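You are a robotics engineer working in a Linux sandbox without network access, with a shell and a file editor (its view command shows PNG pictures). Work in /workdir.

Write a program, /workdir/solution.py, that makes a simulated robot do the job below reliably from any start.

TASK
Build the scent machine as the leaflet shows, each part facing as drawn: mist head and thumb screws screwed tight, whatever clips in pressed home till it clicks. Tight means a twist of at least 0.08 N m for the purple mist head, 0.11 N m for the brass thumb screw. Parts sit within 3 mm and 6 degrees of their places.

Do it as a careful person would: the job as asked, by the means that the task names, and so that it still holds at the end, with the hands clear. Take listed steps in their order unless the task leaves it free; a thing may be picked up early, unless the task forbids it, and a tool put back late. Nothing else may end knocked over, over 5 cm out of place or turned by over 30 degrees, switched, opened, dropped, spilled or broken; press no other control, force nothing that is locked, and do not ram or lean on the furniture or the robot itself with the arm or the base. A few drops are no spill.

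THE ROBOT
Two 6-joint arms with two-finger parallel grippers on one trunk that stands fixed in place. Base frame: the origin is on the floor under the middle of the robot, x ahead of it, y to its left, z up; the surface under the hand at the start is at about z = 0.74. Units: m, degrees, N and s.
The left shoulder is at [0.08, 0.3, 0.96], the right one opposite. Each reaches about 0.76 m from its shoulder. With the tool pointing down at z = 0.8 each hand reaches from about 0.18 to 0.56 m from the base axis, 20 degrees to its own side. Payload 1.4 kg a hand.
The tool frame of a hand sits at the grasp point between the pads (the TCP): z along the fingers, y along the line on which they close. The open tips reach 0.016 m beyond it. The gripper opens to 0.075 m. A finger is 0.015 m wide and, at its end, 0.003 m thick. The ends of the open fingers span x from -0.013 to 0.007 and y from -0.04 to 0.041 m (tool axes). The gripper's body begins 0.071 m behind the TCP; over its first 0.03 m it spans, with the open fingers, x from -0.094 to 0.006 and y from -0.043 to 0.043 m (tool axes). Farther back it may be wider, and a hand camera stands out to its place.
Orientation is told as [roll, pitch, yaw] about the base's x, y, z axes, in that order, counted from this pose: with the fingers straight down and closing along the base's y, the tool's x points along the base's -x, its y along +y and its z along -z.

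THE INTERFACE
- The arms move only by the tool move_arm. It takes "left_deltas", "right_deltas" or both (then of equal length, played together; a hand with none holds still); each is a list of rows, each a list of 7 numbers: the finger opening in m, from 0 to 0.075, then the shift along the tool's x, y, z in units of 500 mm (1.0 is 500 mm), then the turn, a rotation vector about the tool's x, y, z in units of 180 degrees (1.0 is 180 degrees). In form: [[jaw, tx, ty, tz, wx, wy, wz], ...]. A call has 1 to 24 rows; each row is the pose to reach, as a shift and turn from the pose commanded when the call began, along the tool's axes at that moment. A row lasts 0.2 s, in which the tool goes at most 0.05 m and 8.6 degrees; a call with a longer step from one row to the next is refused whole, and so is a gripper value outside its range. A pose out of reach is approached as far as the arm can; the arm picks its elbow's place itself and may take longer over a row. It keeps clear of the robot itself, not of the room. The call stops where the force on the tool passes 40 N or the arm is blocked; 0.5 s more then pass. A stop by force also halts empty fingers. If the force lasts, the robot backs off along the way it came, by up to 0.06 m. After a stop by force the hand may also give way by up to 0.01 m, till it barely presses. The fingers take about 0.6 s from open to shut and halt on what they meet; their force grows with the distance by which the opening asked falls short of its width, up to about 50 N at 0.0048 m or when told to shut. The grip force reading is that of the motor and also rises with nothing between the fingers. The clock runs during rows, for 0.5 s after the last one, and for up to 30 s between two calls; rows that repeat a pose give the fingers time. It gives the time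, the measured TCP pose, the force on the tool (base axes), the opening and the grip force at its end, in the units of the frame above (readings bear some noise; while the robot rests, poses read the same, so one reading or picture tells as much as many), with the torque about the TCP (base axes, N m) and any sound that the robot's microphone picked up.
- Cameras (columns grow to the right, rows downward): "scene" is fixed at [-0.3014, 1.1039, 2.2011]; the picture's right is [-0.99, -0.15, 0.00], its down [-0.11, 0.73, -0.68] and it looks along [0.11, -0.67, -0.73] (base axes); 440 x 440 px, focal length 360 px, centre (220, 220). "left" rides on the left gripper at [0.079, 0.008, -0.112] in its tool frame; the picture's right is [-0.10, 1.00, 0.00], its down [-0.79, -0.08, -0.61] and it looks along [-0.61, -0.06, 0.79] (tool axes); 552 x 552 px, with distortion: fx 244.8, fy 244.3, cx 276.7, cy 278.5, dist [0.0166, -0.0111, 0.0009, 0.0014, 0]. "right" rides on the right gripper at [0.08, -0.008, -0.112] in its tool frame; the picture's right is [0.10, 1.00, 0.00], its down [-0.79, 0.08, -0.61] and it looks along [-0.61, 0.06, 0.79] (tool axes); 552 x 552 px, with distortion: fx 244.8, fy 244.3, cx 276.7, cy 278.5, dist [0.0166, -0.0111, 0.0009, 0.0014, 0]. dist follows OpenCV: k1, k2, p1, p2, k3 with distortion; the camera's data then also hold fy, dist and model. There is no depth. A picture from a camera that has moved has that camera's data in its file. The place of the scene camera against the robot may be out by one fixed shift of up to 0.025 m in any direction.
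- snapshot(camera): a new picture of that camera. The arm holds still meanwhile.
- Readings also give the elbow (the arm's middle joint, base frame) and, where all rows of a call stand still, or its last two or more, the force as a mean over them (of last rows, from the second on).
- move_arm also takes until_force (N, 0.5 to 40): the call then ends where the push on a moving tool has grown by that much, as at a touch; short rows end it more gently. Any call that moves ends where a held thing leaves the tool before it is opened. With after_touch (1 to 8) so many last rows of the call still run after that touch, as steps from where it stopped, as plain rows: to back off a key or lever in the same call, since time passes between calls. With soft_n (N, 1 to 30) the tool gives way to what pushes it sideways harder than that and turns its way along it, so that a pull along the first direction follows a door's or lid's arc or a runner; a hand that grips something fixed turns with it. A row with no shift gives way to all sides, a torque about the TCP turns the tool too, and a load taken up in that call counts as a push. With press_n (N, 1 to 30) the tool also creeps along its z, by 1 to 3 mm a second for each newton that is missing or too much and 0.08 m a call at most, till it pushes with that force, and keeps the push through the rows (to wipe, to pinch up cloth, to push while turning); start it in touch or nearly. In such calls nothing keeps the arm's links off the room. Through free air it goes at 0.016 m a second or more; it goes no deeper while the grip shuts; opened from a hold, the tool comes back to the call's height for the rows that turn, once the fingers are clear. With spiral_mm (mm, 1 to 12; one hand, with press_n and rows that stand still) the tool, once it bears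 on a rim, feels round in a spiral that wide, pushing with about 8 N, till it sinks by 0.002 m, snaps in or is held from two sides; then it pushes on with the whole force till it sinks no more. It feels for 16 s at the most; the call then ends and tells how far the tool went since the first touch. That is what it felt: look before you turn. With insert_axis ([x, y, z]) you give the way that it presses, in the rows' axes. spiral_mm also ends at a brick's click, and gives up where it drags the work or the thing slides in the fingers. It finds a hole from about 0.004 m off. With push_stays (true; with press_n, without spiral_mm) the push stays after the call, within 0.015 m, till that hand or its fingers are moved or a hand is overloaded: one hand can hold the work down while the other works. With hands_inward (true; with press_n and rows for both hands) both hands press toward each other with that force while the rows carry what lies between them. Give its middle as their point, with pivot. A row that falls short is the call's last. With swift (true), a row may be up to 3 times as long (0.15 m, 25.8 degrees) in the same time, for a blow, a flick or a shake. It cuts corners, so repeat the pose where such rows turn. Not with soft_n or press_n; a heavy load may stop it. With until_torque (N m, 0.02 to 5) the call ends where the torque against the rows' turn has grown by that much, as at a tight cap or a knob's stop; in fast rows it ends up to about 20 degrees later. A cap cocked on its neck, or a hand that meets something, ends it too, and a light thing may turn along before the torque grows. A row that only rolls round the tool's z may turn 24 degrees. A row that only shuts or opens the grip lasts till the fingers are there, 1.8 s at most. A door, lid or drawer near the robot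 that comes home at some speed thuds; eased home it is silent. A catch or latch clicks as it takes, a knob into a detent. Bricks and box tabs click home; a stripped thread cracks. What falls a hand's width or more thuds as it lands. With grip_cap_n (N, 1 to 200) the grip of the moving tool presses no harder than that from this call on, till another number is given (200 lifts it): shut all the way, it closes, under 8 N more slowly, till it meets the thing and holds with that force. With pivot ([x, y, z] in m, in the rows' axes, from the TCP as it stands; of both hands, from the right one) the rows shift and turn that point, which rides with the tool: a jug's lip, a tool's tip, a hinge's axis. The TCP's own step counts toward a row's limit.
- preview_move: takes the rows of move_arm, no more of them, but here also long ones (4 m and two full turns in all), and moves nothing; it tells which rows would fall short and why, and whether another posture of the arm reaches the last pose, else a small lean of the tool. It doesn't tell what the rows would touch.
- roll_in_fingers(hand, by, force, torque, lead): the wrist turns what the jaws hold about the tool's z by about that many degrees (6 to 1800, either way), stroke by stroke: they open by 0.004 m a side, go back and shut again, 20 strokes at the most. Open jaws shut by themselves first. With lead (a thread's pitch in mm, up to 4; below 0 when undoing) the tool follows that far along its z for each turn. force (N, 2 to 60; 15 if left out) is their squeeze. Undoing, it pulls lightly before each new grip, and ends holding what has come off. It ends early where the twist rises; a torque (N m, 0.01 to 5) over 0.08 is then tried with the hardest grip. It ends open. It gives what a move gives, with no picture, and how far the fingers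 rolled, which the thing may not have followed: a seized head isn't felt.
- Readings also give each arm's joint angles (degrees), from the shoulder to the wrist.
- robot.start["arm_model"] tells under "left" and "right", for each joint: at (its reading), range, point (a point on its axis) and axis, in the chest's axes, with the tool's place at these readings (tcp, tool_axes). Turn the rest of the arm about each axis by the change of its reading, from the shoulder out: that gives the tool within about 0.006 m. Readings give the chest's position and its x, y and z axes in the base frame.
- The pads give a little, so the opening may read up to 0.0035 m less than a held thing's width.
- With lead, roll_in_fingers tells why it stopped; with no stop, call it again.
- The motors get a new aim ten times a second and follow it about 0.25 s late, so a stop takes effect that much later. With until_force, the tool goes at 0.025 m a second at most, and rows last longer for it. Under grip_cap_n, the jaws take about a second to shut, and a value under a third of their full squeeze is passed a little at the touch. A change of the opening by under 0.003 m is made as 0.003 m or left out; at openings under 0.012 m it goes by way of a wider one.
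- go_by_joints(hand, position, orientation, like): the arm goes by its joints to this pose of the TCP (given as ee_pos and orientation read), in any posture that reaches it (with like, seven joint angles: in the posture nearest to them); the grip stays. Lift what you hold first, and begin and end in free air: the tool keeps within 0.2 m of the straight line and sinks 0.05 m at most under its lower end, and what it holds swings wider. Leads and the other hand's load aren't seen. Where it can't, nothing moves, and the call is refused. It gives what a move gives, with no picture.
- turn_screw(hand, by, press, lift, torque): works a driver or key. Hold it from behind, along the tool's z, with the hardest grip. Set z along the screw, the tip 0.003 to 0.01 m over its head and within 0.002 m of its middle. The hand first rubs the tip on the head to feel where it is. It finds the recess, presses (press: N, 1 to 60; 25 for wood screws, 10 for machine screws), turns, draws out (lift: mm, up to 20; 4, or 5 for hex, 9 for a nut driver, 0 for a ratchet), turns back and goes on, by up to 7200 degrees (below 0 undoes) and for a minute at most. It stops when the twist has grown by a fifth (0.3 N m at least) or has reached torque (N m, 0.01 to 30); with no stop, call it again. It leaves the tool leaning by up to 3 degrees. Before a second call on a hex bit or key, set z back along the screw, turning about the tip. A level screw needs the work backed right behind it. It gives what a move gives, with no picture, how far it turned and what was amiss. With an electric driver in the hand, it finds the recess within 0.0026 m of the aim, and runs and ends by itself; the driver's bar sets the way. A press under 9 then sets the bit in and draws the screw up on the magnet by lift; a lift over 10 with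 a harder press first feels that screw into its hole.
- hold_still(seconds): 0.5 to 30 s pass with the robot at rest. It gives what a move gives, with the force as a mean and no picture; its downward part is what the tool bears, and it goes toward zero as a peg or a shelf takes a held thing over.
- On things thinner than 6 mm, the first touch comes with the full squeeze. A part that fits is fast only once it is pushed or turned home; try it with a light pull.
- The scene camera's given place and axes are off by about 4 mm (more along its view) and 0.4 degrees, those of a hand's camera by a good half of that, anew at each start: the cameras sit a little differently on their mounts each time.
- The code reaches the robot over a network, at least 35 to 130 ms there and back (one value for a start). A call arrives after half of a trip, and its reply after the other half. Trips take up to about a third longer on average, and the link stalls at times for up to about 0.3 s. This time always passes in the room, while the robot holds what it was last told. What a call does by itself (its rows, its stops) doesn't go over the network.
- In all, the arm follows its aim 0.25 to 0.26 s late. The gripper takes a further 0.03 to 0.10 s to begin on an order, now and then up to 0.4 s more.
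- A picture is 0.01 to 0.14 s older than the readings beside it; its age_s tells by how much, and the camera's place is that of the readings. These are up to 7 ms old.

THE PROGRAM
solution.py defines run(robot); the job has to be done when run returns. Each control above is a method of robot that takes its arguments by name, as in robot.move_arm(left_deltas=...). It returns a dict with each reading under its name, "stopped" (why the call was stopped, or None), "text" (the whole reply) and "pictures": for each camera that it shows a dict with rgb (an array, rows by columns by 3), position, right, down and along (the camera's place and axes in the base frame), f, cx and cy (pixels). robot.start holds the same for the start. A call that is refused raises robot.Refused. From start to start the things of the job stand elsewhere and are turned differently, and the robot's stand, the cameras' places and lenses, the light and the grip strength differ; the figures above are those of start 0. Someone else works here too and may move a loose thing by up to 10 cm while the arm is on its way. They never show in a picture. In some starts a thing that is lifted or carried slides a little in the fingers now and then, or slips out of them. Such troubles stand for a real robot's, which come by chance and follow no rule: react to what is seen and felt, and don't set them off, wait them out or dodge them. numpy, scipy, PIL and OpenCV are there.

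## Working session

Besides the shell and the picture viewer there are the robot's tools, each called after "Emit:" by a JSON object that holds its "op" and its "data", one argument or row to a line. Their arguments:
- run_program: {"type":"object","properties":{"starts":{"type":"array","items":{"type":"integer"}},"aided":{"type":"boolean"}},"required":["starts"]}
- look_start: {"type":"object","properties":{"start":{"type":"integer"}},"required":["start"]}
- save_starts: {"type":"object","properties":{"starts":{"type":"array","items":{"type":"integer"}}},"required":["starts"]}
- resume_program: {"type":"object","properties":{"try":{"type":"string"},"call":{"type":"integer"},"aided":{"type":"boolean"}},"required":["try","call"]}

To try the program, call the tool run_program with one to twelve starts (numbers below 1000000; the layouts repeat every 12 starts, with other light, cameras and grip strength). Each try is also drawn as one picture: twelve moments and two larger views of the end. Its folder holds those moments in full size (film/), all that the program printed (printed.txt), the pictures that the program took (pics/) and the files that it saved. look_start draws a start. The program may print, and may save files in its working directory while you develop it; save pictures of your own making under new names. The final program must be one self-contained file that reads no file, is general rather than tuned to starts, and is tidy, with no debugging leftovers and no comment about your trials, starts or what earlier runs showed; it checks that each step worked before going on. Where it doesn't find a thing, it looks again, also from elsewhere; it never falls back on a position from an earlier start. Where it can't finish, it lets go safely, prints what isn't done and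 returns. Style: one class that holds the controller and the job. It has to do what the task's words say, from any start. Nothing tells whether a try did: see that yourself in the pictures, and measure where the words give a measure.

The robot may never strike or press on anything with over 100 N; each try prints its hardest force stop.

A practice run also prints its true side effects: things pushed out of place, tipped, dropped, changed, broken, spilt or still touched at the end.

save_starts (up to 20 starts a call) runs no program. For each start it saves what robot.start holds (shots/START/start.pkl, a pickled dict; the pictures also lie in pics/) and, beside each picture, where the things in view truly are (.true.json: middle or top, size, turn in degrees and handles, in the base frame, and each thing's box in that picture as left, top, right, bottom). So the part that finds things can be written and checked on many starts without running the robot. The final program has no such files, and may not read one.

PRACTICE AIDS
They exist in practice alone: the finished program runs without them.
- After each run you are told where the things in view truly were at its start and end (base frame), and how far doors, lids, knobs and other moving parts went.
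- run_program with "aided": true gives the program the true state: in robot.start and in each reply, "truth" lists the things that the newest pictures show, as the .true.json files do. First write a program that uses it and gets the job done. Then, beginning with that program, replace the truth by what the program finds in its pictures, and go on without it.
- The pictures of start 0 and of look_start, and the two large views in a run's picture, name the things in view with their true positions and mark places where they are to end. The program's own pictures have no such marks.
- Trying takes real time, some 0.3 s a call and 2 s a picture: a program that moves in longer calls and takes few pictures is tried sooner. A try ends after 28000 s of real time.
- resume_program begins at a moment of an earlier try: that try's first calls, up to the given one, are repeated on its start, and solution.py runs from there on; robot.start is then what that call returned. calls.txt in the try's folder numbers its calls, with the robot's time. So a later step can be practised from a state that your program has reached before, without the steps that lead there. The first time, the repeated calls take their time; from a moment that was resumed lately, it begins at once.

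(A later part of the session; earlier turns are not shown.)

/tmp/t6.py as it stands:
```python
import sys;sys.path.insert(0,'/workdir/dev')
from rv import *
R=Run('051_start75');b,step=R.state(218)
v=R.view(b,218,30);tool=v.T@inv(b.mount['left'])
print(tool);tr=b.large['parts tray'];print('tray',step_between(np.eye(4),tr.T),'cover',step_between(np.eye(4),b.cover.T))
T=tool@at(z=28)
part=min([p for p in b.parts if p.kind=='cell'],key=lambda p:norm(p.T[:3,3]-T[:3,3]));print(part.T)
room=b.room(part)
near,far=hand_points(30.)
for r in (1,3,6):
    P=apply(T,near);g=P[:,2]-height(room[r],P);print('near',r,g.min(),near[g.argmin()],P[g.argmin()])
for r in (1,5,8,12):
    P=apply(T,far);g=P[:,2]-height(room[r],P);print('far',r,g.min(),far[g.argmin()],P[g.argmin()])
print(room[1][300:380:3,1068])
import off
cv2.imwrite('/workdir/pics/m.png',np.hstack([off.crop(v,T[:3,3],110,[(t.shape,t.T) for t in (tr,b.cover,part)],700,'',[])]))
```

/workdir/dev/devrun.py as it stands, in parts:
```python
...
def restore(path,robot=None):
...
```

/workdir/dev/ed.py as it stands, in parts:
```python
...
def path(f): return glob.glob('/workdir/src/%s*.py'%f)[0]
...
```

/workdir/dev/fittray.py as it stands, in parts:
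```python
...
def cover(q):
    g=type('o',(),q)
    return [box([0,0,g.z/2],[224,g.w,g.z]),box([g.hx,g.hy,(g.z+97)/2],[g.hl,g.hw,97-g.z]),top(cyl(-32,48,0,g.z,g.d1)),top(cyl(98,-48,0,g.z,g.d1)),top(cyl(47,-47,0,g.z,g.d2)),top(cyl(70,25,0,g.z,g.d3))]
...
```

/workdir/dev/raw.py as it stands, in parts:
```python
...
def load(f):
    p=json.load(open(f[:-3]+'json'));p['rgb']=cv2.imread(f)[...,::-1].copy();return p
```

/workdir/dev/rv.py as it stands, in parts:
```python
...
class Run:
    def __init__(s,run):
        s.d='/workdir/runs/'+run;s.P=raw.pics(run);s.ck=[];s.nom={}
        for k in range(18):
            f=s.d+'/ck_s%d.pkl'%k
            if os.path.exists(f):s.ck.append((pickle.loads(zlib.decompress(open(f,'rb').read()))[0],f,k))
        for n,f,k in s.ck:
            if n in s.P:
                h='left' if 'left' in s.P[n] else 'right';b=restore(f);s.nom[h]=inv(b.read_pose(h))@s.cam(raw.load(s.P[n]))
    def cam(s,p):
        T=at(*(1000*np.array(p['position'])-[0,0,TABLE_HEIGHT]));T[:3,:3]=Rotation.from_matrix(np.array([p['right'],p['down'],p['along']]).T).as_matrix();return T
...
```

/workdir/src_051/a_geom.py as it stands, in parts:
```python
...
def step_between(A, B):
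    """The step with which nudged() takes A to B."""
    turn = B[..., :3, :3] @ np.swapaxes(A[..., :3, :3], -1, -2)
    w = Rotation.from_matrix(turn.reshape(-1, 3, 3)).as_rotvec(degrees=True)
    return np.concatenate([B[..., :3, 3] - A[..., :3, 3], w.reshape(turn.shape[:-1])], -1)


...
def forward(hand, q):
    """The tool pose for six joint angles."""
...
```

View /workdir/pics/m.png

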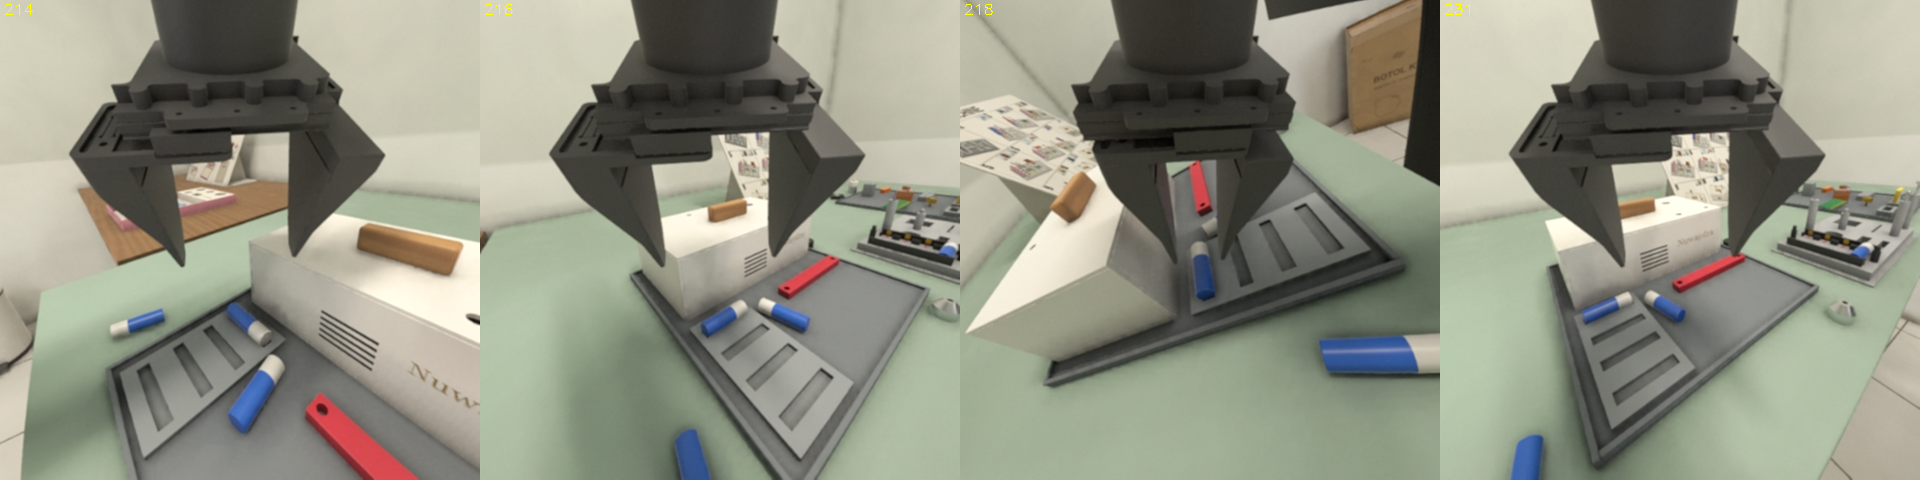

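```bash
cd /workdir; sed -n 1,45p src/b_shapes.py; python3 - <<'E'
s=open('/workdir/dev/rv.py').read()
a=s.index("        for n,f,k in s.ck:\n");z=s.index("    def cam(")
s=s[:a]+"""        for v in restore(s.d+'/ck_stock.pkl').views:
            if v.hand not in s.nom:s.nom[v.hand]=inv(forward(v.hand,v.q))@s.cam(raw.load(s.P[v.n]))
"""+s[z:]
open('/workdir/dev/rv.py','w').write(s)
E
python3 /tmp/t6.py
```

```text
# ---------------------------------------------------------------- the kit and the gripper

DECK, TRAY_FLOOR = 16.0, 6.0
SCREW_POSTS = (-34, 48), (96, -48)


def chassis_pieces():
    pieces = [box(230, 135, 0, 3, "grey"), box(217, 122, 3, DECK, "grey"),
              pocket(patch(37, 37, DECK, "grey", 68, 25), 13), pocket(disc(28, DECK, "grey", -12, 18), 13),
              pocket(patch(41, 13, DECK, "grey", -8, -22), 13), pocket(patch(41, 9, DECK, "grey", -8, -46), 13),
              pocket(patch(51, 3.4, DECK, None, 66, -20), 8),
              cylinder(12, DECK, 73, "grey", 45, -47), cylinder(6, 73, 88, "grey", 45, -47),
              cylinder(12, DECK, 46, "grey", 22, 18), cylinder(6, 46, 53.3, "grey", 22, 18)]
    for x, y in SCREW_POSTS:
        pieces += [cylinder(13, DECK, 76, "grey", x, y), disc(5.3, 76, None, x, y)]
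    for s in (-1, 1):
        pieces += [box(2.8, 97.5, DECK, 28.5, "black", -75 + 27.4 * s),
                   cylinder(8.5, DECK, 29.5, "black", -75, 53.5 * s), cylinder(6, 29.5, 37.6, "black", -75, 53.5 * s)]
        pieces += [box(5.7, width, DECK, 23.3, "black", -75 + 19 * s, y)
                   for y, width in ((-47.4, 2.7), (-25.5, 9.8), (0, 9.8), (25.5, 9.8), (47.4, 2.7))]
    return pieces


def tray_pieces(fittings):
    pieces = [box(260, 280, 0, 6, "grey")]
    for s in (-1, 1):
        pieces += [box(260, 3.5, 6, 10, "grey", 0, 138.25 * s), box(3.5, 273, 6, 10, "grey", 128.25 * s)]
    if not fittings:
        return pieces + [box(66, 122, 6, 11, "grey", -83, -70)] + [
            pocket(patch(52.4, 10.3, 11, "grey", -83, y), 2) for y in (-115, -85, -55, -25)]
    for x, length, width, top, slot in ((-85, 56, 26, 18, (41.5, 13.5)), (0, 56, 22, 18, (41.5, 9.5)),
                                        (85, 64, 18, 17, (51.5, 3.9))):
        pieces += [box(length, width, 6, top, "grey", x, -100), pocket(patch(*slot, top, None, x, -100), 10)]
    return pieces + [box(80, 24, 6, 20, "grey", 50, -30), disc(6, 20, None, 24, -30), disc(6, 20, None, 76, -30),
                     box(26, 26, 6, 46, "grey", 0, 100), disc(7, 46, None, 0, 100)]


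def cover_pieces():
    holes = [(6.3, x, y) for x, y in SCREW_POSTS] + [(8, 45, -47), (12.8, 68, 25)]
    return [box(224, 129, 0, 77, "white"), box(59, 14.7, 77, 96, "wood", -2, -5)] + [
        disc(d, 77, None, x, y) for d, x, y in holes]


UPRIGHT = about("x", 90)  # stands flat pieces on edge, their upper faces toward -y
SHAPES = {
[[  0.03   0.89   0.46 450.57]
 [  0.99   0.04  -0.15 292.3 ]
 [ -0.15   0.45  -0.88  58.61]
 [  0.     0.     0.     1.  ]]
tray [495.02 201.33   0.     0.     0.    92.3 ] cover [560.09 195.27   6.     0.     0.   -87.11]
[[  0.05   0.97   0.24 466.35]
 [ -1.     0.05   0.02 283.08]
 [  0.01  -0.24   0.97  17.99]
 [  0.     0.     0.     1.  ]]
near 1 5.009971711324269 [  6.1 -17.7  16. ] [455.03 291.19  11.01]
near 3 5.009971711324269 [  6.1 -17.7  16. ] [455.03 291.19  11.01]
near 6 -55.9043557155241 [ 6.1 17.7 16. ] [486.53 292.68  27.1 ]
far 1 24.21164919730099 [  4.9 -23.   -8.4] [439.17 293.33  30.21]
far 5 24.21164919730099 [  4.9 -23.   -8.4] [439.17 293.33  30.21]
far 8 24.21164919730099 [  4.9 -23.   -8.4] [439.17 293.33  30.21]
far 12 -31.886064408208185 [ 4.9 23.  -8.4] [480.1  295.26  51.11]
[ 6  6  6  6  6  6  6  6  6  6  6  6  6  6 83 83 83 83 83 83 83 83 83 83 83 83 83]
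```

View /workdir/pics/m.png

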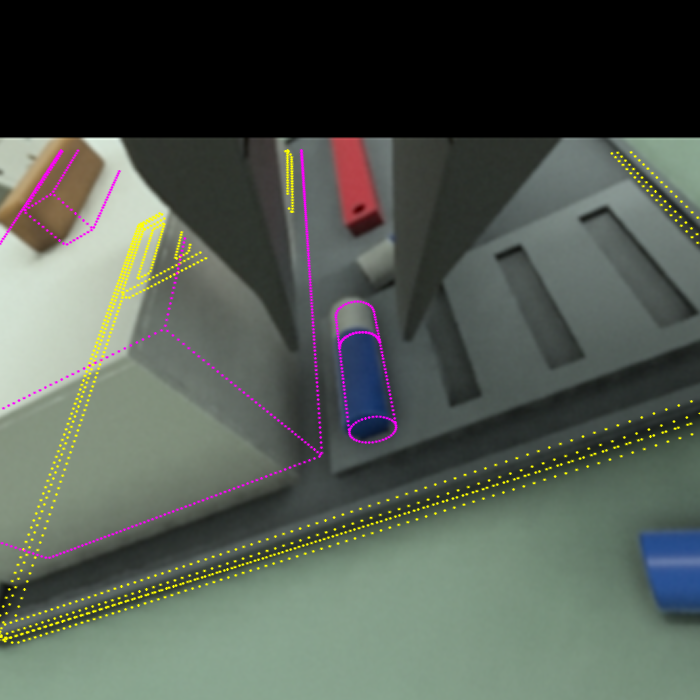

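```bash
cd /workdir; cat > dev/tr.py <<'E'
"""tr.py RUNS: believed tray/cover poses against the truth, per checkpoint"""
import sys,glob;sys.path.insert(0,'/workdir/dev')
from devrun import *
for d in sorted(sum((glob.glob('/workdir/runs/%s_*'%r) for r in sys.argv[1:]),[])):
    try:b=restore(d+'/ck_s0.pkl')
    except Exception as e:continue
    P,F,C=b.large['parts tray'].T,b.large['fittings tray'].T,b.cover.T
    y=lambda T:None if T is None else round(step_between(np.eye(4),T)[5],1)
    print(d[-11:],'parts',y(P),'fit',y(F),'cover in tray',None if P is None else step_between(np.eye(4),inv(P)@C)[[0,1,5]].round(1),end=' ')
    last=max(glob.glob(d+'/ck_[se]*.pkl'),key=os.path.getmtime);t=restore(last).truth or {}
    for name in ('machine parts board','machine fittings board'):
        c=[np.array(v['centre'][:2])*1e3 for k,v in t.items() if k[0]==name]
        print(name[8:11],'moved %.0f'%max([norm(x-c[0]) for x in c] or [0]),end=' ')
    print()
E
python3 dev/tr.py 046 047 048 051; grep "large\|sight" runs/051_start75/log.txt | head -50 | cut -c1-200
```

```text
046_start54 parts -91.8 fit -91.4 cover in tray [ 0.1 70.2  0.2] par moved 0 fit moved 0 
046_start55 parts -90.7 fit -87.9 cover in tray [-0.7 69.5  0.4] par moved 0 fit moved 0 
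046_start56 parts -88.3 fit -89.1 cover in tray [-2.3 72.8  0.3] par moved 0 fit moved 0 
046_start57 parts -90.6 fit -90.2 cover in tray [-6.8 67.5 -0.1] par moved 3 fit moved 0 
046_start58 parts -90.3 fit -90.2 cover in tray [-0.6 71.4 -0.1] par moved 0 fit moved 0 
046_start59 parts -90.3 fit -90.2 cover in tray [-0.2 70.7  0.3] par moved 2 fit moved 0 
047_start60 parts -89.3 fit -89.4 cover in tray [ 0.5 71.4 -0. ] par moved 1 fit moved 0 
047_start61 parts -90.6 fit -90.4 cover in tray [-0.4 70.  -0.3] par moved 4 fit moved 0 
047_start62 parts -90.3 fit -90.1 cover in tray [ 0.8 71.8 -0.2] par moved 0 fit moved 0 
047_start63 parts -88.0 fit -86.7 cover in tray [-5.7 71.8  0.4] par moved 0 fit moved 0 
047_start64 parts -92.4 fit -90.2 cover in tray [-0.6 72.9 -0.3] par moved 2 fit moved 0 
047_start65 parts -89.0 fit -89.1 cover in tray [ 1.3 70.2 -0.1] par moved 3 fit moved 0 
047_start66 parts -91.5 fit -91.3 cover in tray [ 1.7 72.3  0. ] par moved 0 fit moved 0 
047_start67 parts -90.5 fit -87.9 cover in tray [-0.2 70.8 -0. ] par moved 1 fit moved 0 
047_start68 parts -88.3 fit -89.1 cover in tray [-2.2 73.6  0.3] par moved 0 fit moved 0 
048_start69 parts -90.4 fit -90.1 cover in tray [-1.5 71.2 -0.4] par moved 0 fit moved 9 
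048_start70 parts -90.4 fit -90.2 cover in tray [-1.  68.7 -0.2] par moved 0 fit moved 0 
048_start71 parts -90.3 fit -90.2 cover in tray [ 0.2 70.4  0.1] par moved 0 fit moved 0 
048_start72 parts -89.4 fit -89.4 cover in tray [-0.9 71.1  0.2] par moved 4 fit moved 0 
048_start73 parts -90.8 fit -90.5 cover in tray [-1.1 70.9 -0.1] par moved 0 fit moved 0 
048_start74 parts -90.0 fit -89.8 cover in tray [ 1.8 74.3 -0.2] par moved 0 fit moved 0 
048_start78 parts -91.7 fit -91.7 cover in tray [ 1.6 70.2  0.2] par moved 0 fit moved 0 
048_start80 parts -88.2 fit -89.1 cover in tray [ 2.8 74.1 -0.2] par moved 0 fit moved 0 
051_start75 parts 92.3 fit -86.6 cover in tray [  -8.7  -64.8 -179.4] par moved 21 fit moved 0 
051_start77 parts -89.1 fit -89.3 cover in tray [-0.4 70.8 -0.1] par moved 0 fit moved 0 
051_start79 parts -90.2 fit -87.5 cover in tray [-0.3 71.4 -0.1] par moved 0 fit moved 0 
051_start81 parts -90.2 fit -90.0 cover in tray [ 1.1 72.1 -0.6] par moved 0 fit moved 0 
051_start82 parts -90.5 fit -90.3 cover in tray [-1.  70.5 -0.1] par moved 49 fit moved 0 
051_start83 parts -90.2 fit -90.1 cover in tray [ 0.  70.3  0.1] par moved 8 fit moved 0 
051_start84 parts -89.3 fit -89.3 cover in tray [-0.6 71.3  0.1] par moved 0 fit moved 0 
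051_start85 parts -90.7 fit -90.5 cover in tray [-0.5 69.1 -0.2] par moved 0 fit moved 0 
051_start86 parts -90.5 fit -90.2 cover in tray [ 0.7 71.   0. ] par moved 0 fit moved 0 
  large chassis [ 522.81 -118.65] [0.26 0.48 0.23 0.71] 320.86
  large chassis [ 522.81 -118.65] [0.14 0.28 0.39 0.22] 0.00
  large chassis [ 521.13 -120.76] [0.32 0.76 0.22 0.71] 714.46
  large chassis [ 521.13 -120.76] [0.18 0.28 0.32 0.22] 0.00
  sight [0.72 0.37 0.29 0.71 0.86 0.51 0.83 0.83 0.54 0.71 0.85 0.68]
  large cover [569.52 203.29] [0.94 0.91 0.85 0.88] 950.06
  large cover [569.52 203.29] [0.68 0.51 0.67 0.76] 431.93
  large cover [560.09 195.27] [0.94 0.91 0.84 0.93] 932.45
  large cover [560.09 195.27] [0.69 0.54 0.67 0.77] 421.07
  large fittings tray [ 516.43 -400.9 ] [0.78 0.7  0.68 0.78] 1424.76
  large fittings tray [ 516.43 -400.9 ] [0.28 0.37 0.31 0.48] 27.51
  large fittings tray [ 516.43 -400.9 ] [0.44 0.46 0.46 0.41] 28.28
  large fittings tray [ 516.43 -400.9 ] [0.32 0.31 0.35 0.41] 0.00
  large fittings tray [ 515.65 -402.14] [0.78 0.7  0.68 0.78] 1419.37
  large fittings tray [ 515.65 -402.14] [0.27 0.3  0.33 0.48] 26.71
  large fittings tray [ 515.65 -402.14] [0.44 0.46 0.46 0.41] 28.69
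  large fittings tray [ 515.65 -402.14] [0.29 0.37 0.32 0.51] 46.24
  sight [0.78 0.7  0.68 0.78 0.76 0.64 0.59 0.53]
  large parts tray [481.45 198.56] [0.66 0.57 0.61 0.71] 625.37
  large parts tray [481.45 198.56] [0.66 0.66 0.35 0.64] 677.18
  large parts tray [481.45 198.56] [0.51 0.5  0.44 0.52] 187.34
  large parts tray [481.45 198.56] [0.63 0.75 0.72 0.66] 761.02
  large parts tray [491.18 191.79] [0.49 0.75 0.48 0.64] 623.00
  large parts tray [488.86 197.95] [0.69 0.75 0.58 0.67] 710.40
  large parts tray [488.86 197.95] [0.69 0.5  0.61 0.71] 588.94
  large parts tray [488.86 197.95] [0.49 0.76 0.43 0.64] 590.80
  large parts tray [488.86 197.95] [0.49 0.42 0.56 0.5 ] 235.19
  sight [0.69 0.75 0.58 0.66 0.57 0.61]
  sight [0.72 0.76 0.26 0.71 0.86 0.51 0.83 0.85 0.83 0.5  0.82 0.85 0.78 0.7  0.68 0.77 0.76 0.54 0.57 0.52 0.69 0.63 0.61 0.67 0.61 0.71]
```

```bash
cd /workdir; cat dev/t_find.py; grep -n "def calibrate" -A40 src/d_search.py; grep -n "def crop" -A22 dev/off.py
```

```text
from devrun import *
from off import crop,show
from truth import union
import glob
def stock(n):
    f=sorted(glob.glob(f'/workdir/runs/*_start{n}/ck_stock.pkl'))[-1]
    _,d=pickle.loads(zlib.decompress(open(f,'rb').read()))
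    if 'things' in d:
        d['large']={k:d['things'][k] for k in("chassis","cover","fittings tray","parts tray","leaflet")};d['chassis'],d['cover']=d['large']['chassis'],d['large']['cover'];d['marks']=[]
        for v in d['views']:v.screens=()
    b=Dev.__new__(Dev);vars(b).update(d);b.last_room=(None,None);b.note=b.picture=lambda *w:None
    for t in b.large.values():t.shape=SHAPES[t.kind];vars(t).setdefault('place',None)
    b.parts=[thing_of(s.kind) for s in STEPS if s.kind!='cover']
    U=[x['truth'] for x in pickle.load(open(f'/workdir/runs/011_start{24+int(n)%12}/shots.pkl','rb'))]
    b.truth=union(U+[list((d.get('truth') or {}).values())])
    K=[k for k in('chassis','cover','fittings tray') if any(t[0]==k for t in b.truth)]
    A=np.array([[p for n,p,y,_ in b.truth if n==k][0][:2] for k in K]);B=np.array([b.large[k].T[:2,3] for k in K])
    A0,B0=A.mean(0),B.mean(0);a,c=A-A0,B-B0;R=about('z',np.degrees(np.arctan2((a[:,0]*c[:,1]-a[:,1]*c[:,0]).sum(),(a*c).sum())))[:2,:2]
    b.truth=[(k,np.r_[R@(p[:2]-A0)+B0,p[2]],y,t) for k,p,y,t in b.truth]
    return b
def report(b):
    out=[]
    for p in b.parts:
        c=[(norm(x-(p.T[:3,3] if p.T is not None else 0)),t,x) for k,x,y,t in b.truth if k==p.kind]
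        if p.T is None:out.append('%s MISSING %s'%(p.kind,c[0][2].round() if c else ''));continue
        e,t,x=min(c,key=lambda a:a[0]) if c else (-1,0,0)
        mt=slope(p.T[:3,2]);bad=e>9 or e<0 or p.merit<.85 or (p.kind!='cell' and min(abs(mt-t),abs(abs(mt-t)-90)if p.kind in('bridge','fan') else 99,abs(mt+t-180)if p.kind in('wheel','filter','fan','strap','bridge') else 99)>8)
        if bad:out.append('%s e%.0f tilt %.0f/%.0f sup %.2f like %.2f'%(p.kind,e,mt,t,p.fit.support,p.fit.likeness))
    return '; '.join(out)
if __name__=='__main__':
  for n in sys.argv[1:]:
    b=stock(n)
    if len(sys.argv)==2:b.note=lambda *w:print(fmt(w))
    t=time.time();b.search(b.parts,b.views,[])
    print(n,len(b.views),'%.1fs'%(time.time()-t),report(b),flush=True)
    pickle.dump([p.T for p in b.parts],open(f'found{n}.pkl','wb'))
270:def calibrate(errors, sightings, mounts):
271-    """Fits the arms' errors and the landmarks' places to all sightings of landmarks; gives the errors."""
272-    marks = list({id(s.thing): s.thing for s in sightings}.values())
273-    usual = np.r_[[2.0] * 6, [0.5] * 3, 4, 4, 6, [0.8] * 3, [0.15] * 3]
274-    stacks = []
275-    for k, hand in enumerate(SIDE):
276-        own = [s for s in sightings if s.hand == hand]
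277-        if own:
278-            stacks.append((k, hand, np.array([s.q for s in own]), np.array([mounts[hand] @ s.seen for s in own]),
279-                           [[m is s.thing for m in marks].index(True) for s in own],
280-                           np.array([np.linalg.cholesky(inv(s.cov)).T for s in own])))
281-
282-    def places(x):
283-        return at(*x[36:].reshape(-1, 3).T[:2]) @ about("z", x[38::3])
284-
285-    def misfit(x):
286-        parts = [x[:36] / np.tile(usual, 2)]
287-        for k, hand, q, seen, index, weight in stacks:
288-            off = step_between(places(x)[index], true_pose(hand, x[18 * k:18 * k + 18], q) @ seen)
289-            off = np.einsum("nij,nj->ni", weight, off)
290-            parts.append((off / (1 + (off ** 2).sum(1, keepdims=True) / robust) ** 0.25).ravel())
291-        return np.concatenate(parts)
292-
293-    robust = 25.0
294-    start = [[m.T[0, 3], m.T[1, 3], np.degrees(np.arctan2(m.T[1, 0], m.T[0, 0]))] for m in marks]
295-    x = least_squares(misfit, np.r_[errors["left"], errors["right"], np.ravel(start)], max_nfev=20).x
296-    for mark, T in zip(marks, places(x)):
297-        mark.T = T
298-    return {"left": x[:18], "right": x[18:36]}
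299-
300-
13:def crop(view,P,half,items=(),n=300,label='',others=(),gamma=.8):
14-    """zoomed crop about world point P with edge overlays; items=(shape,T)"""
15-    u,d=project(view,np.asarray(P,float));r=half*view.focal[0]/d;k=n/(2*r)
16-    M=np.array([[k,0,n/2-k*u[0]],[0,k,n/2-k*u[1]]]);im=cv2.warpAffine(view.image.astype('f4')/64,M,(n,n),flags=cv2.INTER_CUBIC)
17-    im=np.ascontiguousarray((np.clip(im/255,0,1)**gamma*255).astype('u1')[...,::-1])
18-    for j,(shape,T) in enumerate(items):
19-        i,_=visible_edges(view,shape,T,[o for o in others if o.T is not T])
20-        for x in project(view,apply(T,shape.points[i]))[0]@M[:,:2].T+M[:,2]: cv2.circle(im,(int(x[0]*16),int(x[1]*16)),11,((0,255,255),(255,0,255))[j>0],-1,cv2.LINE_AA,4)
21-    im=np.ascontiguousarray(im[::-1,::-1]);cv2.putText(im,label,(3,12),0,.4,(255,255,255),1)
22-    return im
23-def show(ims,cols,name='m'): cv2.imwrite(f'/workdir/pics/{name}.png',tile(ims,cols))
24-def rawview(p):
25-    K=np.array([[p['f'],0,p['cx']],[0,p['fy'],p['cy']],[0,0,1]])
26-    m=cv2.initUndistortRectifyMap(K,np.array(p['dist']),None,K,(552,552),cv2.CV_32FC2)[0]
27-    im=cv2.GaussianBlur(cv2.remap(p['rgb'].astype('f4'),m,None,cv2.INTER_CUBIC),(0,0),.5)
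28-    free=np.zeros((552,552),'u1');free[4:-4,4:-4]=1
29-    return SimpleNamespace(image=im,T=camT(p),focal=K[[0,1],[0,1]],centre=K[:2,2],free=free,hand=p.get('hand'))
30-def bundle(build,par,free,obs,rounds=(2.5,2,1.5,1.2),sig=1.0,spacing=1.5,quiet=False):
31-    """obs: list of namespaces(pairs=[(view,key,others)],T,cov,prior); build(par,key)->pieces. refines poses and parameters"""
32-    for R in rounds:
33-        cache={};M=[]
34-        for o in obs:
35-            rows=[]
```

```bash
cd /workdir; python3 - <<'E'
import sys;sys.path.insert(0,'/workdir/dev')
from devrun import *
for k in list(range(18))+['end']:
    b=restore('/workdir/runs/051_start82/ck_%s.pkl'%(k if k=='end' else 's%d'%k))
    print(k,[ (np.round(np.array(v['centre'][:2])*1e3),v['yaw']) for n,v in b.truth.items() if n[0]=='machine parts board'])
E
grep -n "anchor\|STEP\|TROUBLE" runs/051_start82/log.txt | awk '/STEP 0/,0' | cut -c1-60 | awk '{printf "%s %s %s %s| ", $2,$3,$4,$5} /STEP/{print ""}' | cut -c1-400
```

```text
0 [(array([503., 235.]), -90.0)]
1 [(array([503., 235.]), -90.0)]
2 [(array([503., 235.]), -90.0)]
3 [(array([503., 235.]), -90.0)]
4 [(array([503., 235.]), -90.0)]
5 [(array([503., 235.]), -90.0)]
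6 [(array([503., 235.]), -90.0)]
7 [(array([503., 235.]), -90.0)]
8 [(array([503., 235.]), -90.0)]
9 [(array([503., 235.]), -90.0)]
10 [(array([503., 235.]), -90.0)]
11 [(array([503., 235.]), -90.0)]
12 [(array([503., 235.]), -90.0)]
13 [(array([503., 235.]), -90.0)]
14 [(array([503., 235.]), -90.0)]
15 [(array([503., 235.]), -90.0)]
16 [(array([503., 235.]), -90.0)]
17 [(array([503., 235.]), -90.0), (array([530., 207.]), -109.0), (array([533., 202.]), -108.0), (array([538., 200.]), -107.0)]
end [(array([503., 235.]), -90.0), (array([530., 207.]), -109.0), (array([533., 202.]), -108.0), (array([538., 200.]), -107.0)]
STEP 0 cell | 
anchor left 0.78 1228.66| anchor left 0.82 553.70| anchor left 0.83 949.23| STEP 1 cell | 
anchor left 0.69 810.05| anchor left 0.79 1397.02| anchor left 0.84 632.31| STEP 2 cell | 
anchor left 0.72 804.06| anchor left 0.82 1044.22| anchor right 0.33 465.66| STEP 3 cell | 
anchor left 0.77 1548.39| anchor left 0.83 664.75| anchor left 0.93 582.37| STEP 4 card | 
anchor right 0.65 1169.89| anchor right 0.62 1074.29| anchor right 0.66 790.51| STEP 5 strap | 
anchor left 0.77 1275.56| anchor left 0.78 544.45| anchor left 0.90 371.00| STEP 6 filter | 
anchor right 0.55 1602.31| anchor right 0.65 1112.67| anchor right 0.76 774.71| STEP 7 fan | 
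anchor right 0.60 1258.61| anchor right 0.55 1025.33| anchor right 0.49 851.91| STEP 8 bottle | 
anchor right 0.63 1118.65| anchor right 0.46 628.62| anchor right 0.73 917.15| STEP 9 pump | 
anchor right 0.56 1239.30| anchor right 0.77 1137.71| anchor right 0.58 937.63| STEP 10 tube | 
anchor right 0.62 167.84| anchor right 0.65 659.99| anchor right 0.61 219.81| STEP 11 bridge | 
anchor right 0.55 675.39| anchor right 0.56 944.79| anchor right 0.61 1335.98| anchor right 0.62 687.22| anchor right 0.49 583.88| STEP 12 mist head| 
anchor right 0.66 360.76| anchor right 0.58 773.62| anchor right 0.51 331.47| STEP 13 cover | 
anchor left 0.86 58.00| anchor left 0.79 563.00| anchor left 0.89 68.97| STEP 14 screw | 
anchor right 0.71 535.57| anchor right 0.60 715.56| anchor right 0.70 606.81| STEP 15 screw | 
anchor right 0.59 517.82| anchor right 0.63 1117.60| anchor right 0.58 790.57| STEP 16 wheel | 
anchor left 0.73 1278.23| anchor left 0.80 530.13| anchor left 0.79 458.37| TROUBLE the fingers shut| anchor left 0.37 655.82| anchor left 0.15 1333.10| anchor left 0.14 1240.32| TROUBLE the fingers shut| anchor left 0.12 1352.32| anchor left 0.17 683.11| anchor left 0.07 472.49| STEP 17 nozzle | 
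anchor left 0.14 1432.10| anchor left 0.35 597.32| anchor left 0.08 515.02| TROUBLE the nozzle has| anchor left 0.19 953.50| anchor left 0.32 925.51| anchor right 0.23 304.71| 
```

```bash
cd /workdir; python3 dev/lg.py 051_start82 1360 1425 'register|bear|vote|spot|rose|  held|lift|in line|slid|dip' | cut -c1-200 | head -70; awk '/STEP 16/,/TROUBLE/' runs/051_start82/log.txt | grep "^#" | cut -c1-120
```

```text
#1360 t2229 r {n2, grip_cap_n: 200} F[-0.1, -0.9, -1.0] w18.5 g56
#1362 t2231 r {n24, until_torque: 0.198} F[0.1, -0.3, 0.2] w18.5 g55 row 3 (right hand): the torque grew by the amount asked
1362 turned 1.4 20.3 [-0.02, 0.03, -0.0]
1369 is_in screw 1.36 0.88 [ 1.16 0.6 -0.08 0. -0.3 0. ]
1369 TRUE(ch) screw [-33.8 48.4 79. ] yaw -91 tilt 0.0
1369 TRUE(ch) screw [ 95.8 -48.3 79. ] yaw 174 tilt 0.0
1369 DONE 15 screw
1369 CHECKPOINT s16 call 1369 clock 2241 real 1938 cpu 186
1369 STEP 16 wheel
1372 anchor left 0.7 1278.2 [ 0.8 0.5 -0.5 -0.3 0.1 0.6]
1374 anchor left 0.8 530.1 [-1.3 -0.1 -0.6 -0.2 0.0 -0.1]
1374 examine wheel [(1.07, 0.89, ([-0.06, -0.26, -0.26, 0.56, 0.22, 0.59])), (1.1, 0.88, ([ 0.01, -0.13, -0.18, 1.75, 0.89, 103.93]))]
1374 plan wheel 2.5 left [] 22 [-0.4 0. 12.0] tilts 9.5 10.0 z 87.0 [2.6, 20.9, 6.2, 25.1]
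1376 anchor left 0.7 458.3 [-0.6 1.1 1.5 -0.3 -0.0 0.2]
1376 before wheel 0.92 0.79 [-0.56 -1.02 -0.18 0.57 -1.01 -0.52]
1380 settled [-0.2 -0.7 1.3 0.0 0.0 -0.3]
#1381 t2263 l {n2, grip_cap_n: 45} F[-0.4, 0.7, 2.2] w3.6 g55
1381 TROUBLE the fingers shut to 4 mm on the wheel
1387 anchor left 0.3 655.8 [0. 0. 0. 0. 0. 0.]
1389 anchor left 0.1 1333.1 [0. 0. 0. 0. 0. 0.]
1389 examine wheel [(0.29, 0.23, ([ 6.21, 3.42, -0.05, -1.06, -0.08, -0.55])), (0.65, 0.44, ([ 18.77, 17.36, 4.82, 37.21, -40.15, -67.23]))]
1389 plan wheel 3.3 left [] 22 [-4.2 0. 11.2] tilts 21.7 30.0 z 87.0 [3.4, 20.3, 4.6, 23.4]
1391 anchor left 0.1 1240.3 [0. 0. 0. 0. 0. 0.]
1391 before wheel 0.75 0.59 [-0.47 0.72 -0.47 0.31 -0.36 0.99]
1394 settled [-0.1 -0.6 -0.0 0.1 -0.0 0.2]
#1395 t2284 l {n2, grip_cap_n: 45} F[-0.1, -0.4, 0.2] w0.0 g2
1395 TROUBLE the fingers shut to 0 mm on the wheel
1401 anchor left 0.1 1352.3 [0. 0. 0. 0. 0. 0.]
1403 anchor left 0.1 683.1 [0. 0. 0. 0. 0. 0.]
1403 examine wheel [(0.28, 0.28, ([ 0.1 , 0.62, -0.14, 0.57, -0.39, 0.92])), (1.17, 0.92, ([ 21.92, 5.45, -5.2 , -21.26, 48.67, 31.42]))]
1403 plan wheel 2.3 left [] 22 [-0.4 0. 12.0] tilts 9.7 10.0 z 87.0 [2.4, 20.8, inf, inf]
1406 anchor left 0.0 472.4 [0. 0. 0. 0. 0. 0.]
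1406 before wheel 1.02 0.81 [-0.21 0.05 -0.36 -0.59 -0.6 -0.33]
1412 settled [-0.6 1.3 3.4 0.0 0.2 -0.0]
#1413 t2311 l {n2, grip_cap_n: 45} F[-1.2, 3.3, 10.4] w20.6 g43
1415 HELD wheel 0.8 [ 1.1 -0.1 1.4 0.1 -0.2 0.0]
1419 HELD wheel 1.2 [ 0.9 -0.1 1.7 0.2 0.0 0.0]
1421 HELD wheel 1.3 [ 0.9 -0.1 1.7 0.2 0.0 0.0]
#1370 t2245 move_arm r {'right_deltas': 11} F[-0.2, -0.1, -0.9] w74.3 g0 
#1371 t2247 move_arm l {'left_deltas': 10} F[0.7, 1.0, 0.7] w74.8 g0 
#1373 t2252 move_arm l {'left_deltas': 18} F[-1.3, -1.1, 0.6] w74.8 g0 
#1375 t2256 move_arm l {'left_deltas': 12} F[0.4, -1.1, 0.7] w37.8 g0 
#1377 t2258 move_arm l {'left_deltas': 2} F[0.3, 0.0, -0.2] w37.8 g0 
#1378 t2259 move_arm l {'left_deltas': 4} F[0.9, -0.3, 1.4] w37.8 g0 
#1379 t2260 move_arm l {'left_deltas': 2} F[0.1, -1.5, 1.1] w37.8 g0 
#1380 t2261 move_arm l {'left_deltas': 1} F[-2.3, -0.5, 3.4] w37.6 g0 
#1381 t2263 move_arm l {'left_deltas': 2, 'grip_cap_n': 45} F[-0.4, 0.7, 2.2] w3.6 g55 
```

View /workdir/pics/m.png

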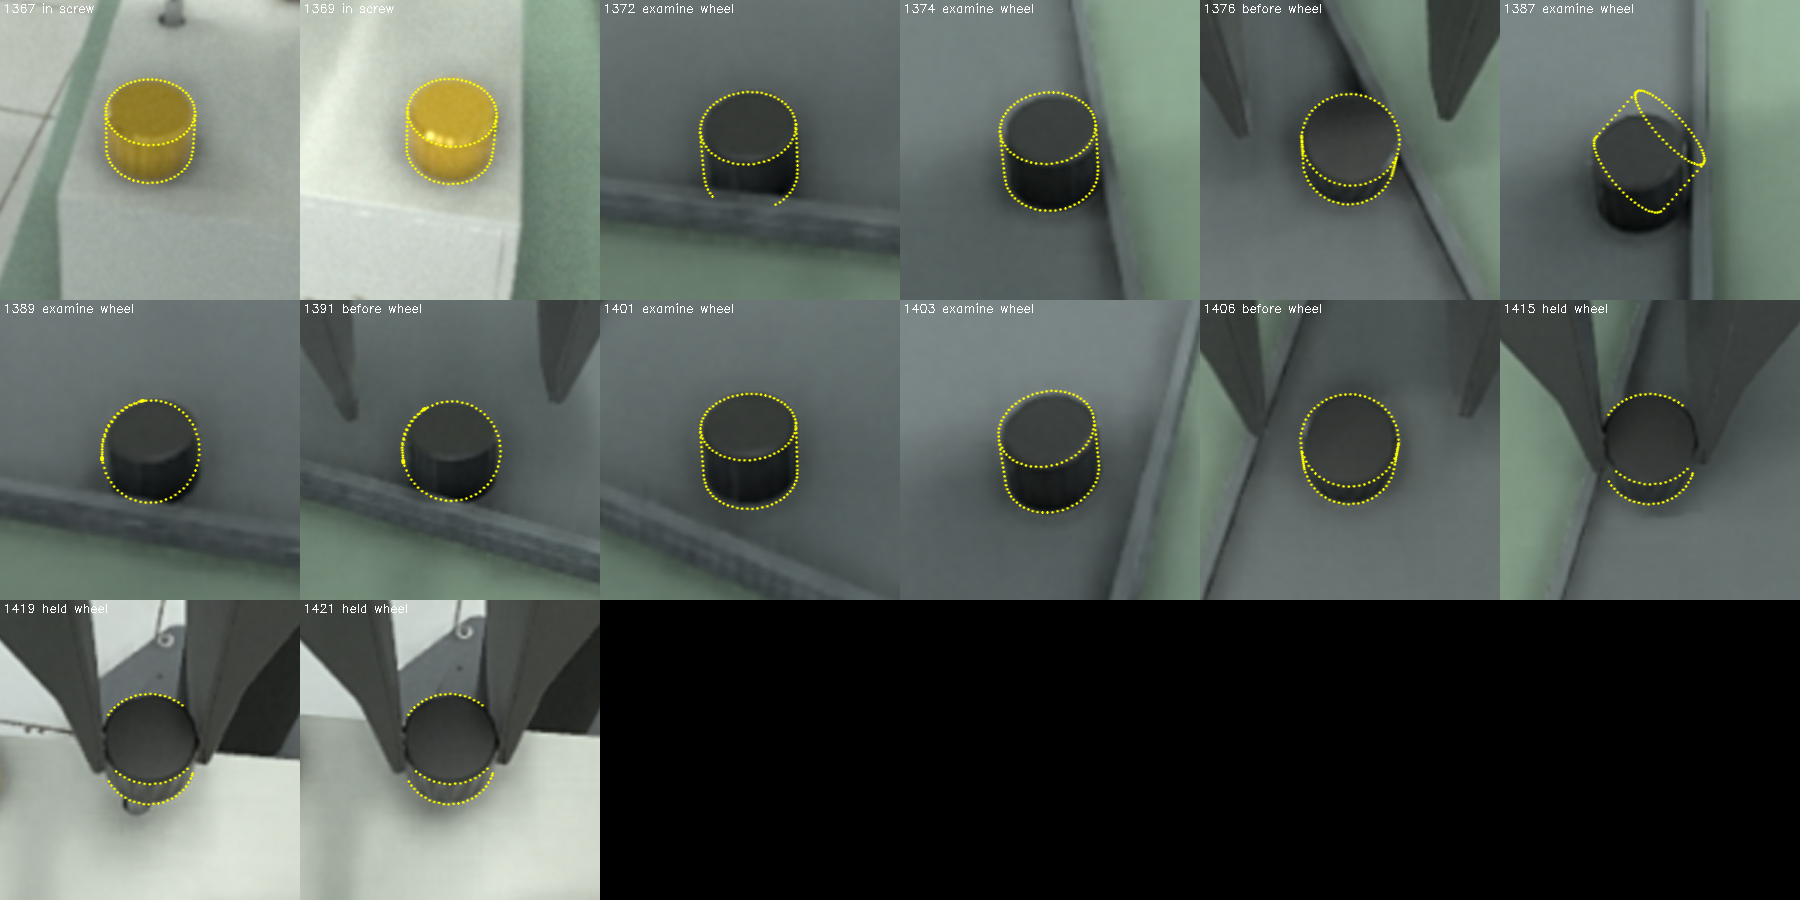

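```bash
cd /workdir; python3 dev/lg.py 051_start81 368 600 'settled|anchor|register|bear|vote|spot|rose|  held|by machine' | cut -c1-220
```

```text
#374 t653 r {n2, grip_cap_n: 45} F[-0.6, 0.3, 1.2] w52.1 g50
379 HELD card 0.7 [ 0.3 -0.5 -0.8 1.1 -0.9 -2.3]
379 put down 3.5 [ 602. -172. 9.4]
389 TROUBLE the card has to be taken in another way
397 examine card [(1.06, 0.68, ([ -3.85, 0.22, -1.45, -5.74, -12.6 , 10.89])), (1.22, 0.78, ([ -1.48, 0.63, -2.85, -8.11, -13.58, 10.95]))]
397 plan card 21.6 bold right None 38 [-12.6 10.5 -0. ] tilts 25.8 90.0 z 27.0 [inf, inf, inf, 21.6, inf]
399 before card 1.37 0.90 [ 3. -5.52 -0.92 3.32 0.73 0.38]
#403 t701 r {n2, grip_cap_n: 45} F[-2.0, -0.5, 0.4] w37.0 g50
405 HELD card 1.2 [-0.5 -0.1 1.2 0.1 -0.8 -0.4]
405 put down 1.5 [ 566. -308. 15.]
415 TROUBLE the card has to be taken in another way
423 examine card [(1.25, 0.77, ([-0.12, -2.01, -1.52, 14.66, 2.7 , 0.19])), (1.25, 0.78, ([-0.04, -1.93, -1.81, 14.76, 2.73, 0.25]))]
423 plan card 10.3 bold right 2 38 [-5.1 9.8 -0. ] tilts 5.1 90.0 z 27.0 [inf, inf, inf, 20.7, 10.3]
425 before card 1.22 0.81 [ 0.2 -0.96 -0.64 -0.45 -0.4 -0.2 ]
#429 t742 r {n2, grip_cap_n: 45} F[0.9, -0.1, 2.1] w36.6 g50
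431 HELD card 0.7 [ 1.2 0.1 -1.3 0.7 0.3 -0.9]
431 handover 0.0 [520. 50. 150.] [ 0.3 0.9 -0.2] [ 0.1 -0.8 -0.4] 50
439 HELD card slid 1.1 [-0.7 -0.0 -2.0 4.2 0.3 -1.6]
441 before card 1.05 0.73 [ 1.48 -7.6 -2.23 -1.46 0.02 0.2 ]
#445 t770 l {n2, grip_cap_n: 45} F[0.9, -0.3, 0.4] w48.8 g51
450 HELD card 1.0 [ 0.9 0.0 -0.6 -0.0 -0.3 -0.0]
450 TROUBLE the card cannot be handed over as it is held
454 put down 9.3 [451.6 425.3 15.8 ]
466 examine card [(0.35, 0.2, ([-7.09, -3.76, -2.33, -3.77, -4.25, 0.99])), (0.89, 0.61, ([ -5.86, -5.58, -10.09, 81.53, -141.17, 73.35]))]
466 plan card 5.8 left 1 50 [ 0. 11. -8.5] tilts 2.1 90.0 z 27.0 [inf, 20.5, inf, inf, 5.9]
468 before card 1.35 0.94 [ 5.64 -1.63 -2.54 -2.02 -1.46 0.03]
#475 t818 l {n2, grip_cap_n: 45} F[-0.8, 0.4, 3.7] w48.8 g50
477 HELD card 1.2 [-0.0 0.1 2.7 -0.4 0.8 1.0]
477 handover 1.0 [460. 50. 150.] [ 0. -0.8 -0.5 ] [ 0.5 0.4 -0.7] 50
482 HELD card 1.2 [ 0.0 0.2 2.5 -0.4 1.4 1.0]
484 before card 0.71 0.45 [-3.07 -2.38 4.8 0.11 2.27 0.82]
#491 t846 r {n2, grip_cap_n: 45} F[-2.8, -1.1, -0.3] w48.8 g50
499 HELD card 0.7 [ 0.5 -0.7 0.7 0.5 -0.3 -0.6]
501 HELD card 0.7 [-0. -0.8 1.7 1.0 0.6 -0.3]
503 HELD card 0.7 [-0.4 -0.8 2.4 1.3 0.7 -0.1]
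508 HELD card 0.7 [-1.3 -0.7 3.9 2.0 0.9 0.2]
511 TRUE(ch) card [ 66.2 -13.8 35. ] yaw -180 tilt 3.0
513 lift [ 0.2 0.1 12.4]
513 lift [ 0.2 0.1 12.4]
513 lift [2. 0.4 9.6]
521 dip -1 [-0.6 -3.3 7.2 -6.2 0.3 -0.2]
523 slid [-0.9 -3.7 7.8 -6.4 0.3 0.1]
524 slid [-1.7 0.5 6.8 -7.8 0.1 -0.6 ]
525 slid [-1.3 -2.1 8.5 -1.8 0.0 -0.1]
528 lift [-0.8 -2.8 8.9]
533 lift [-9.3 -2.4 6.7]
535 HELD card 0.4 [ 0.0 -0.6 0.6 0.9 -1.3 0.5]
540 HELD card 0.2 [-0.1 -0.7 0.8 1.0 -1.5 -0.0]
544 HELD card 0.3 [-1.1 -0.8 1.7 1.1 -2.4 0.2]
544 TROUBLE the card is not in the fingers as it should be
548 put down 4.8 [ 570. -304. 25.]
561 examine card [(0.33, 0.26, ([-3.72, -2.5 , -0.23, 6.54, -1.58, -0.76])), (1.2, 0.8, ([ 2.51, 8.78, -21.72, 43.07, 119.51, 127.05]))]
561 plan card 20.1 bold right 2 50 [ -0. -12.7 15.0] tilts 20.3 70.0 z 27.0 [inf, inf, inf, 24.8, 20.2]
563 before card 1.01 0.89 [ 1.08 0.51 0.04 -0.39 0.09 0.25]
#570 t966 r {n2, grip_cap_n: 45} F[-2.7, 1.3, 6.4] w0.0 g39
570 TROUBLE the fingers shut to 0 mm on the card
578 examine card [(0.52, 0.34, ([ 1.85, -7. , -1.33, 9.1 , 13.51, -10.87])), (1.16, 0.77, ([ 12.4 , -17.67, -1.13, 0.27, -0.03, -24.61]))]
578 plan card inf bold left [] 50 [ 0. 1.5 -12. ] tilts 89.5 180.0 z 27.0 [inf, inf, inf, inf]
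#579 t984 r {n2, grip_cap_n: 15} F[1.5, 0.5, 0.2] w0.0 g0
590 TROUBLE there was no way to take the card
598 examine card [(0.5, 0.35, ([ 5.95, -2.8 , 0.08, -2.36, -0.83, -1.63])), (1.18, 0.8, ([ 22.28, -18.2 , 0.05, -0.32, 0.22, 0.05]))]
598 plan card inf bold left [] 50 [ 0. 1.5 -12. ] tilts 89.1 180.0 z 27.0 [inf, inf, inf, inf]
#599 t1020 r {n2, grip_cap_n: 15} F[1.3, -0.5, -0.6] w0.0 g0
```

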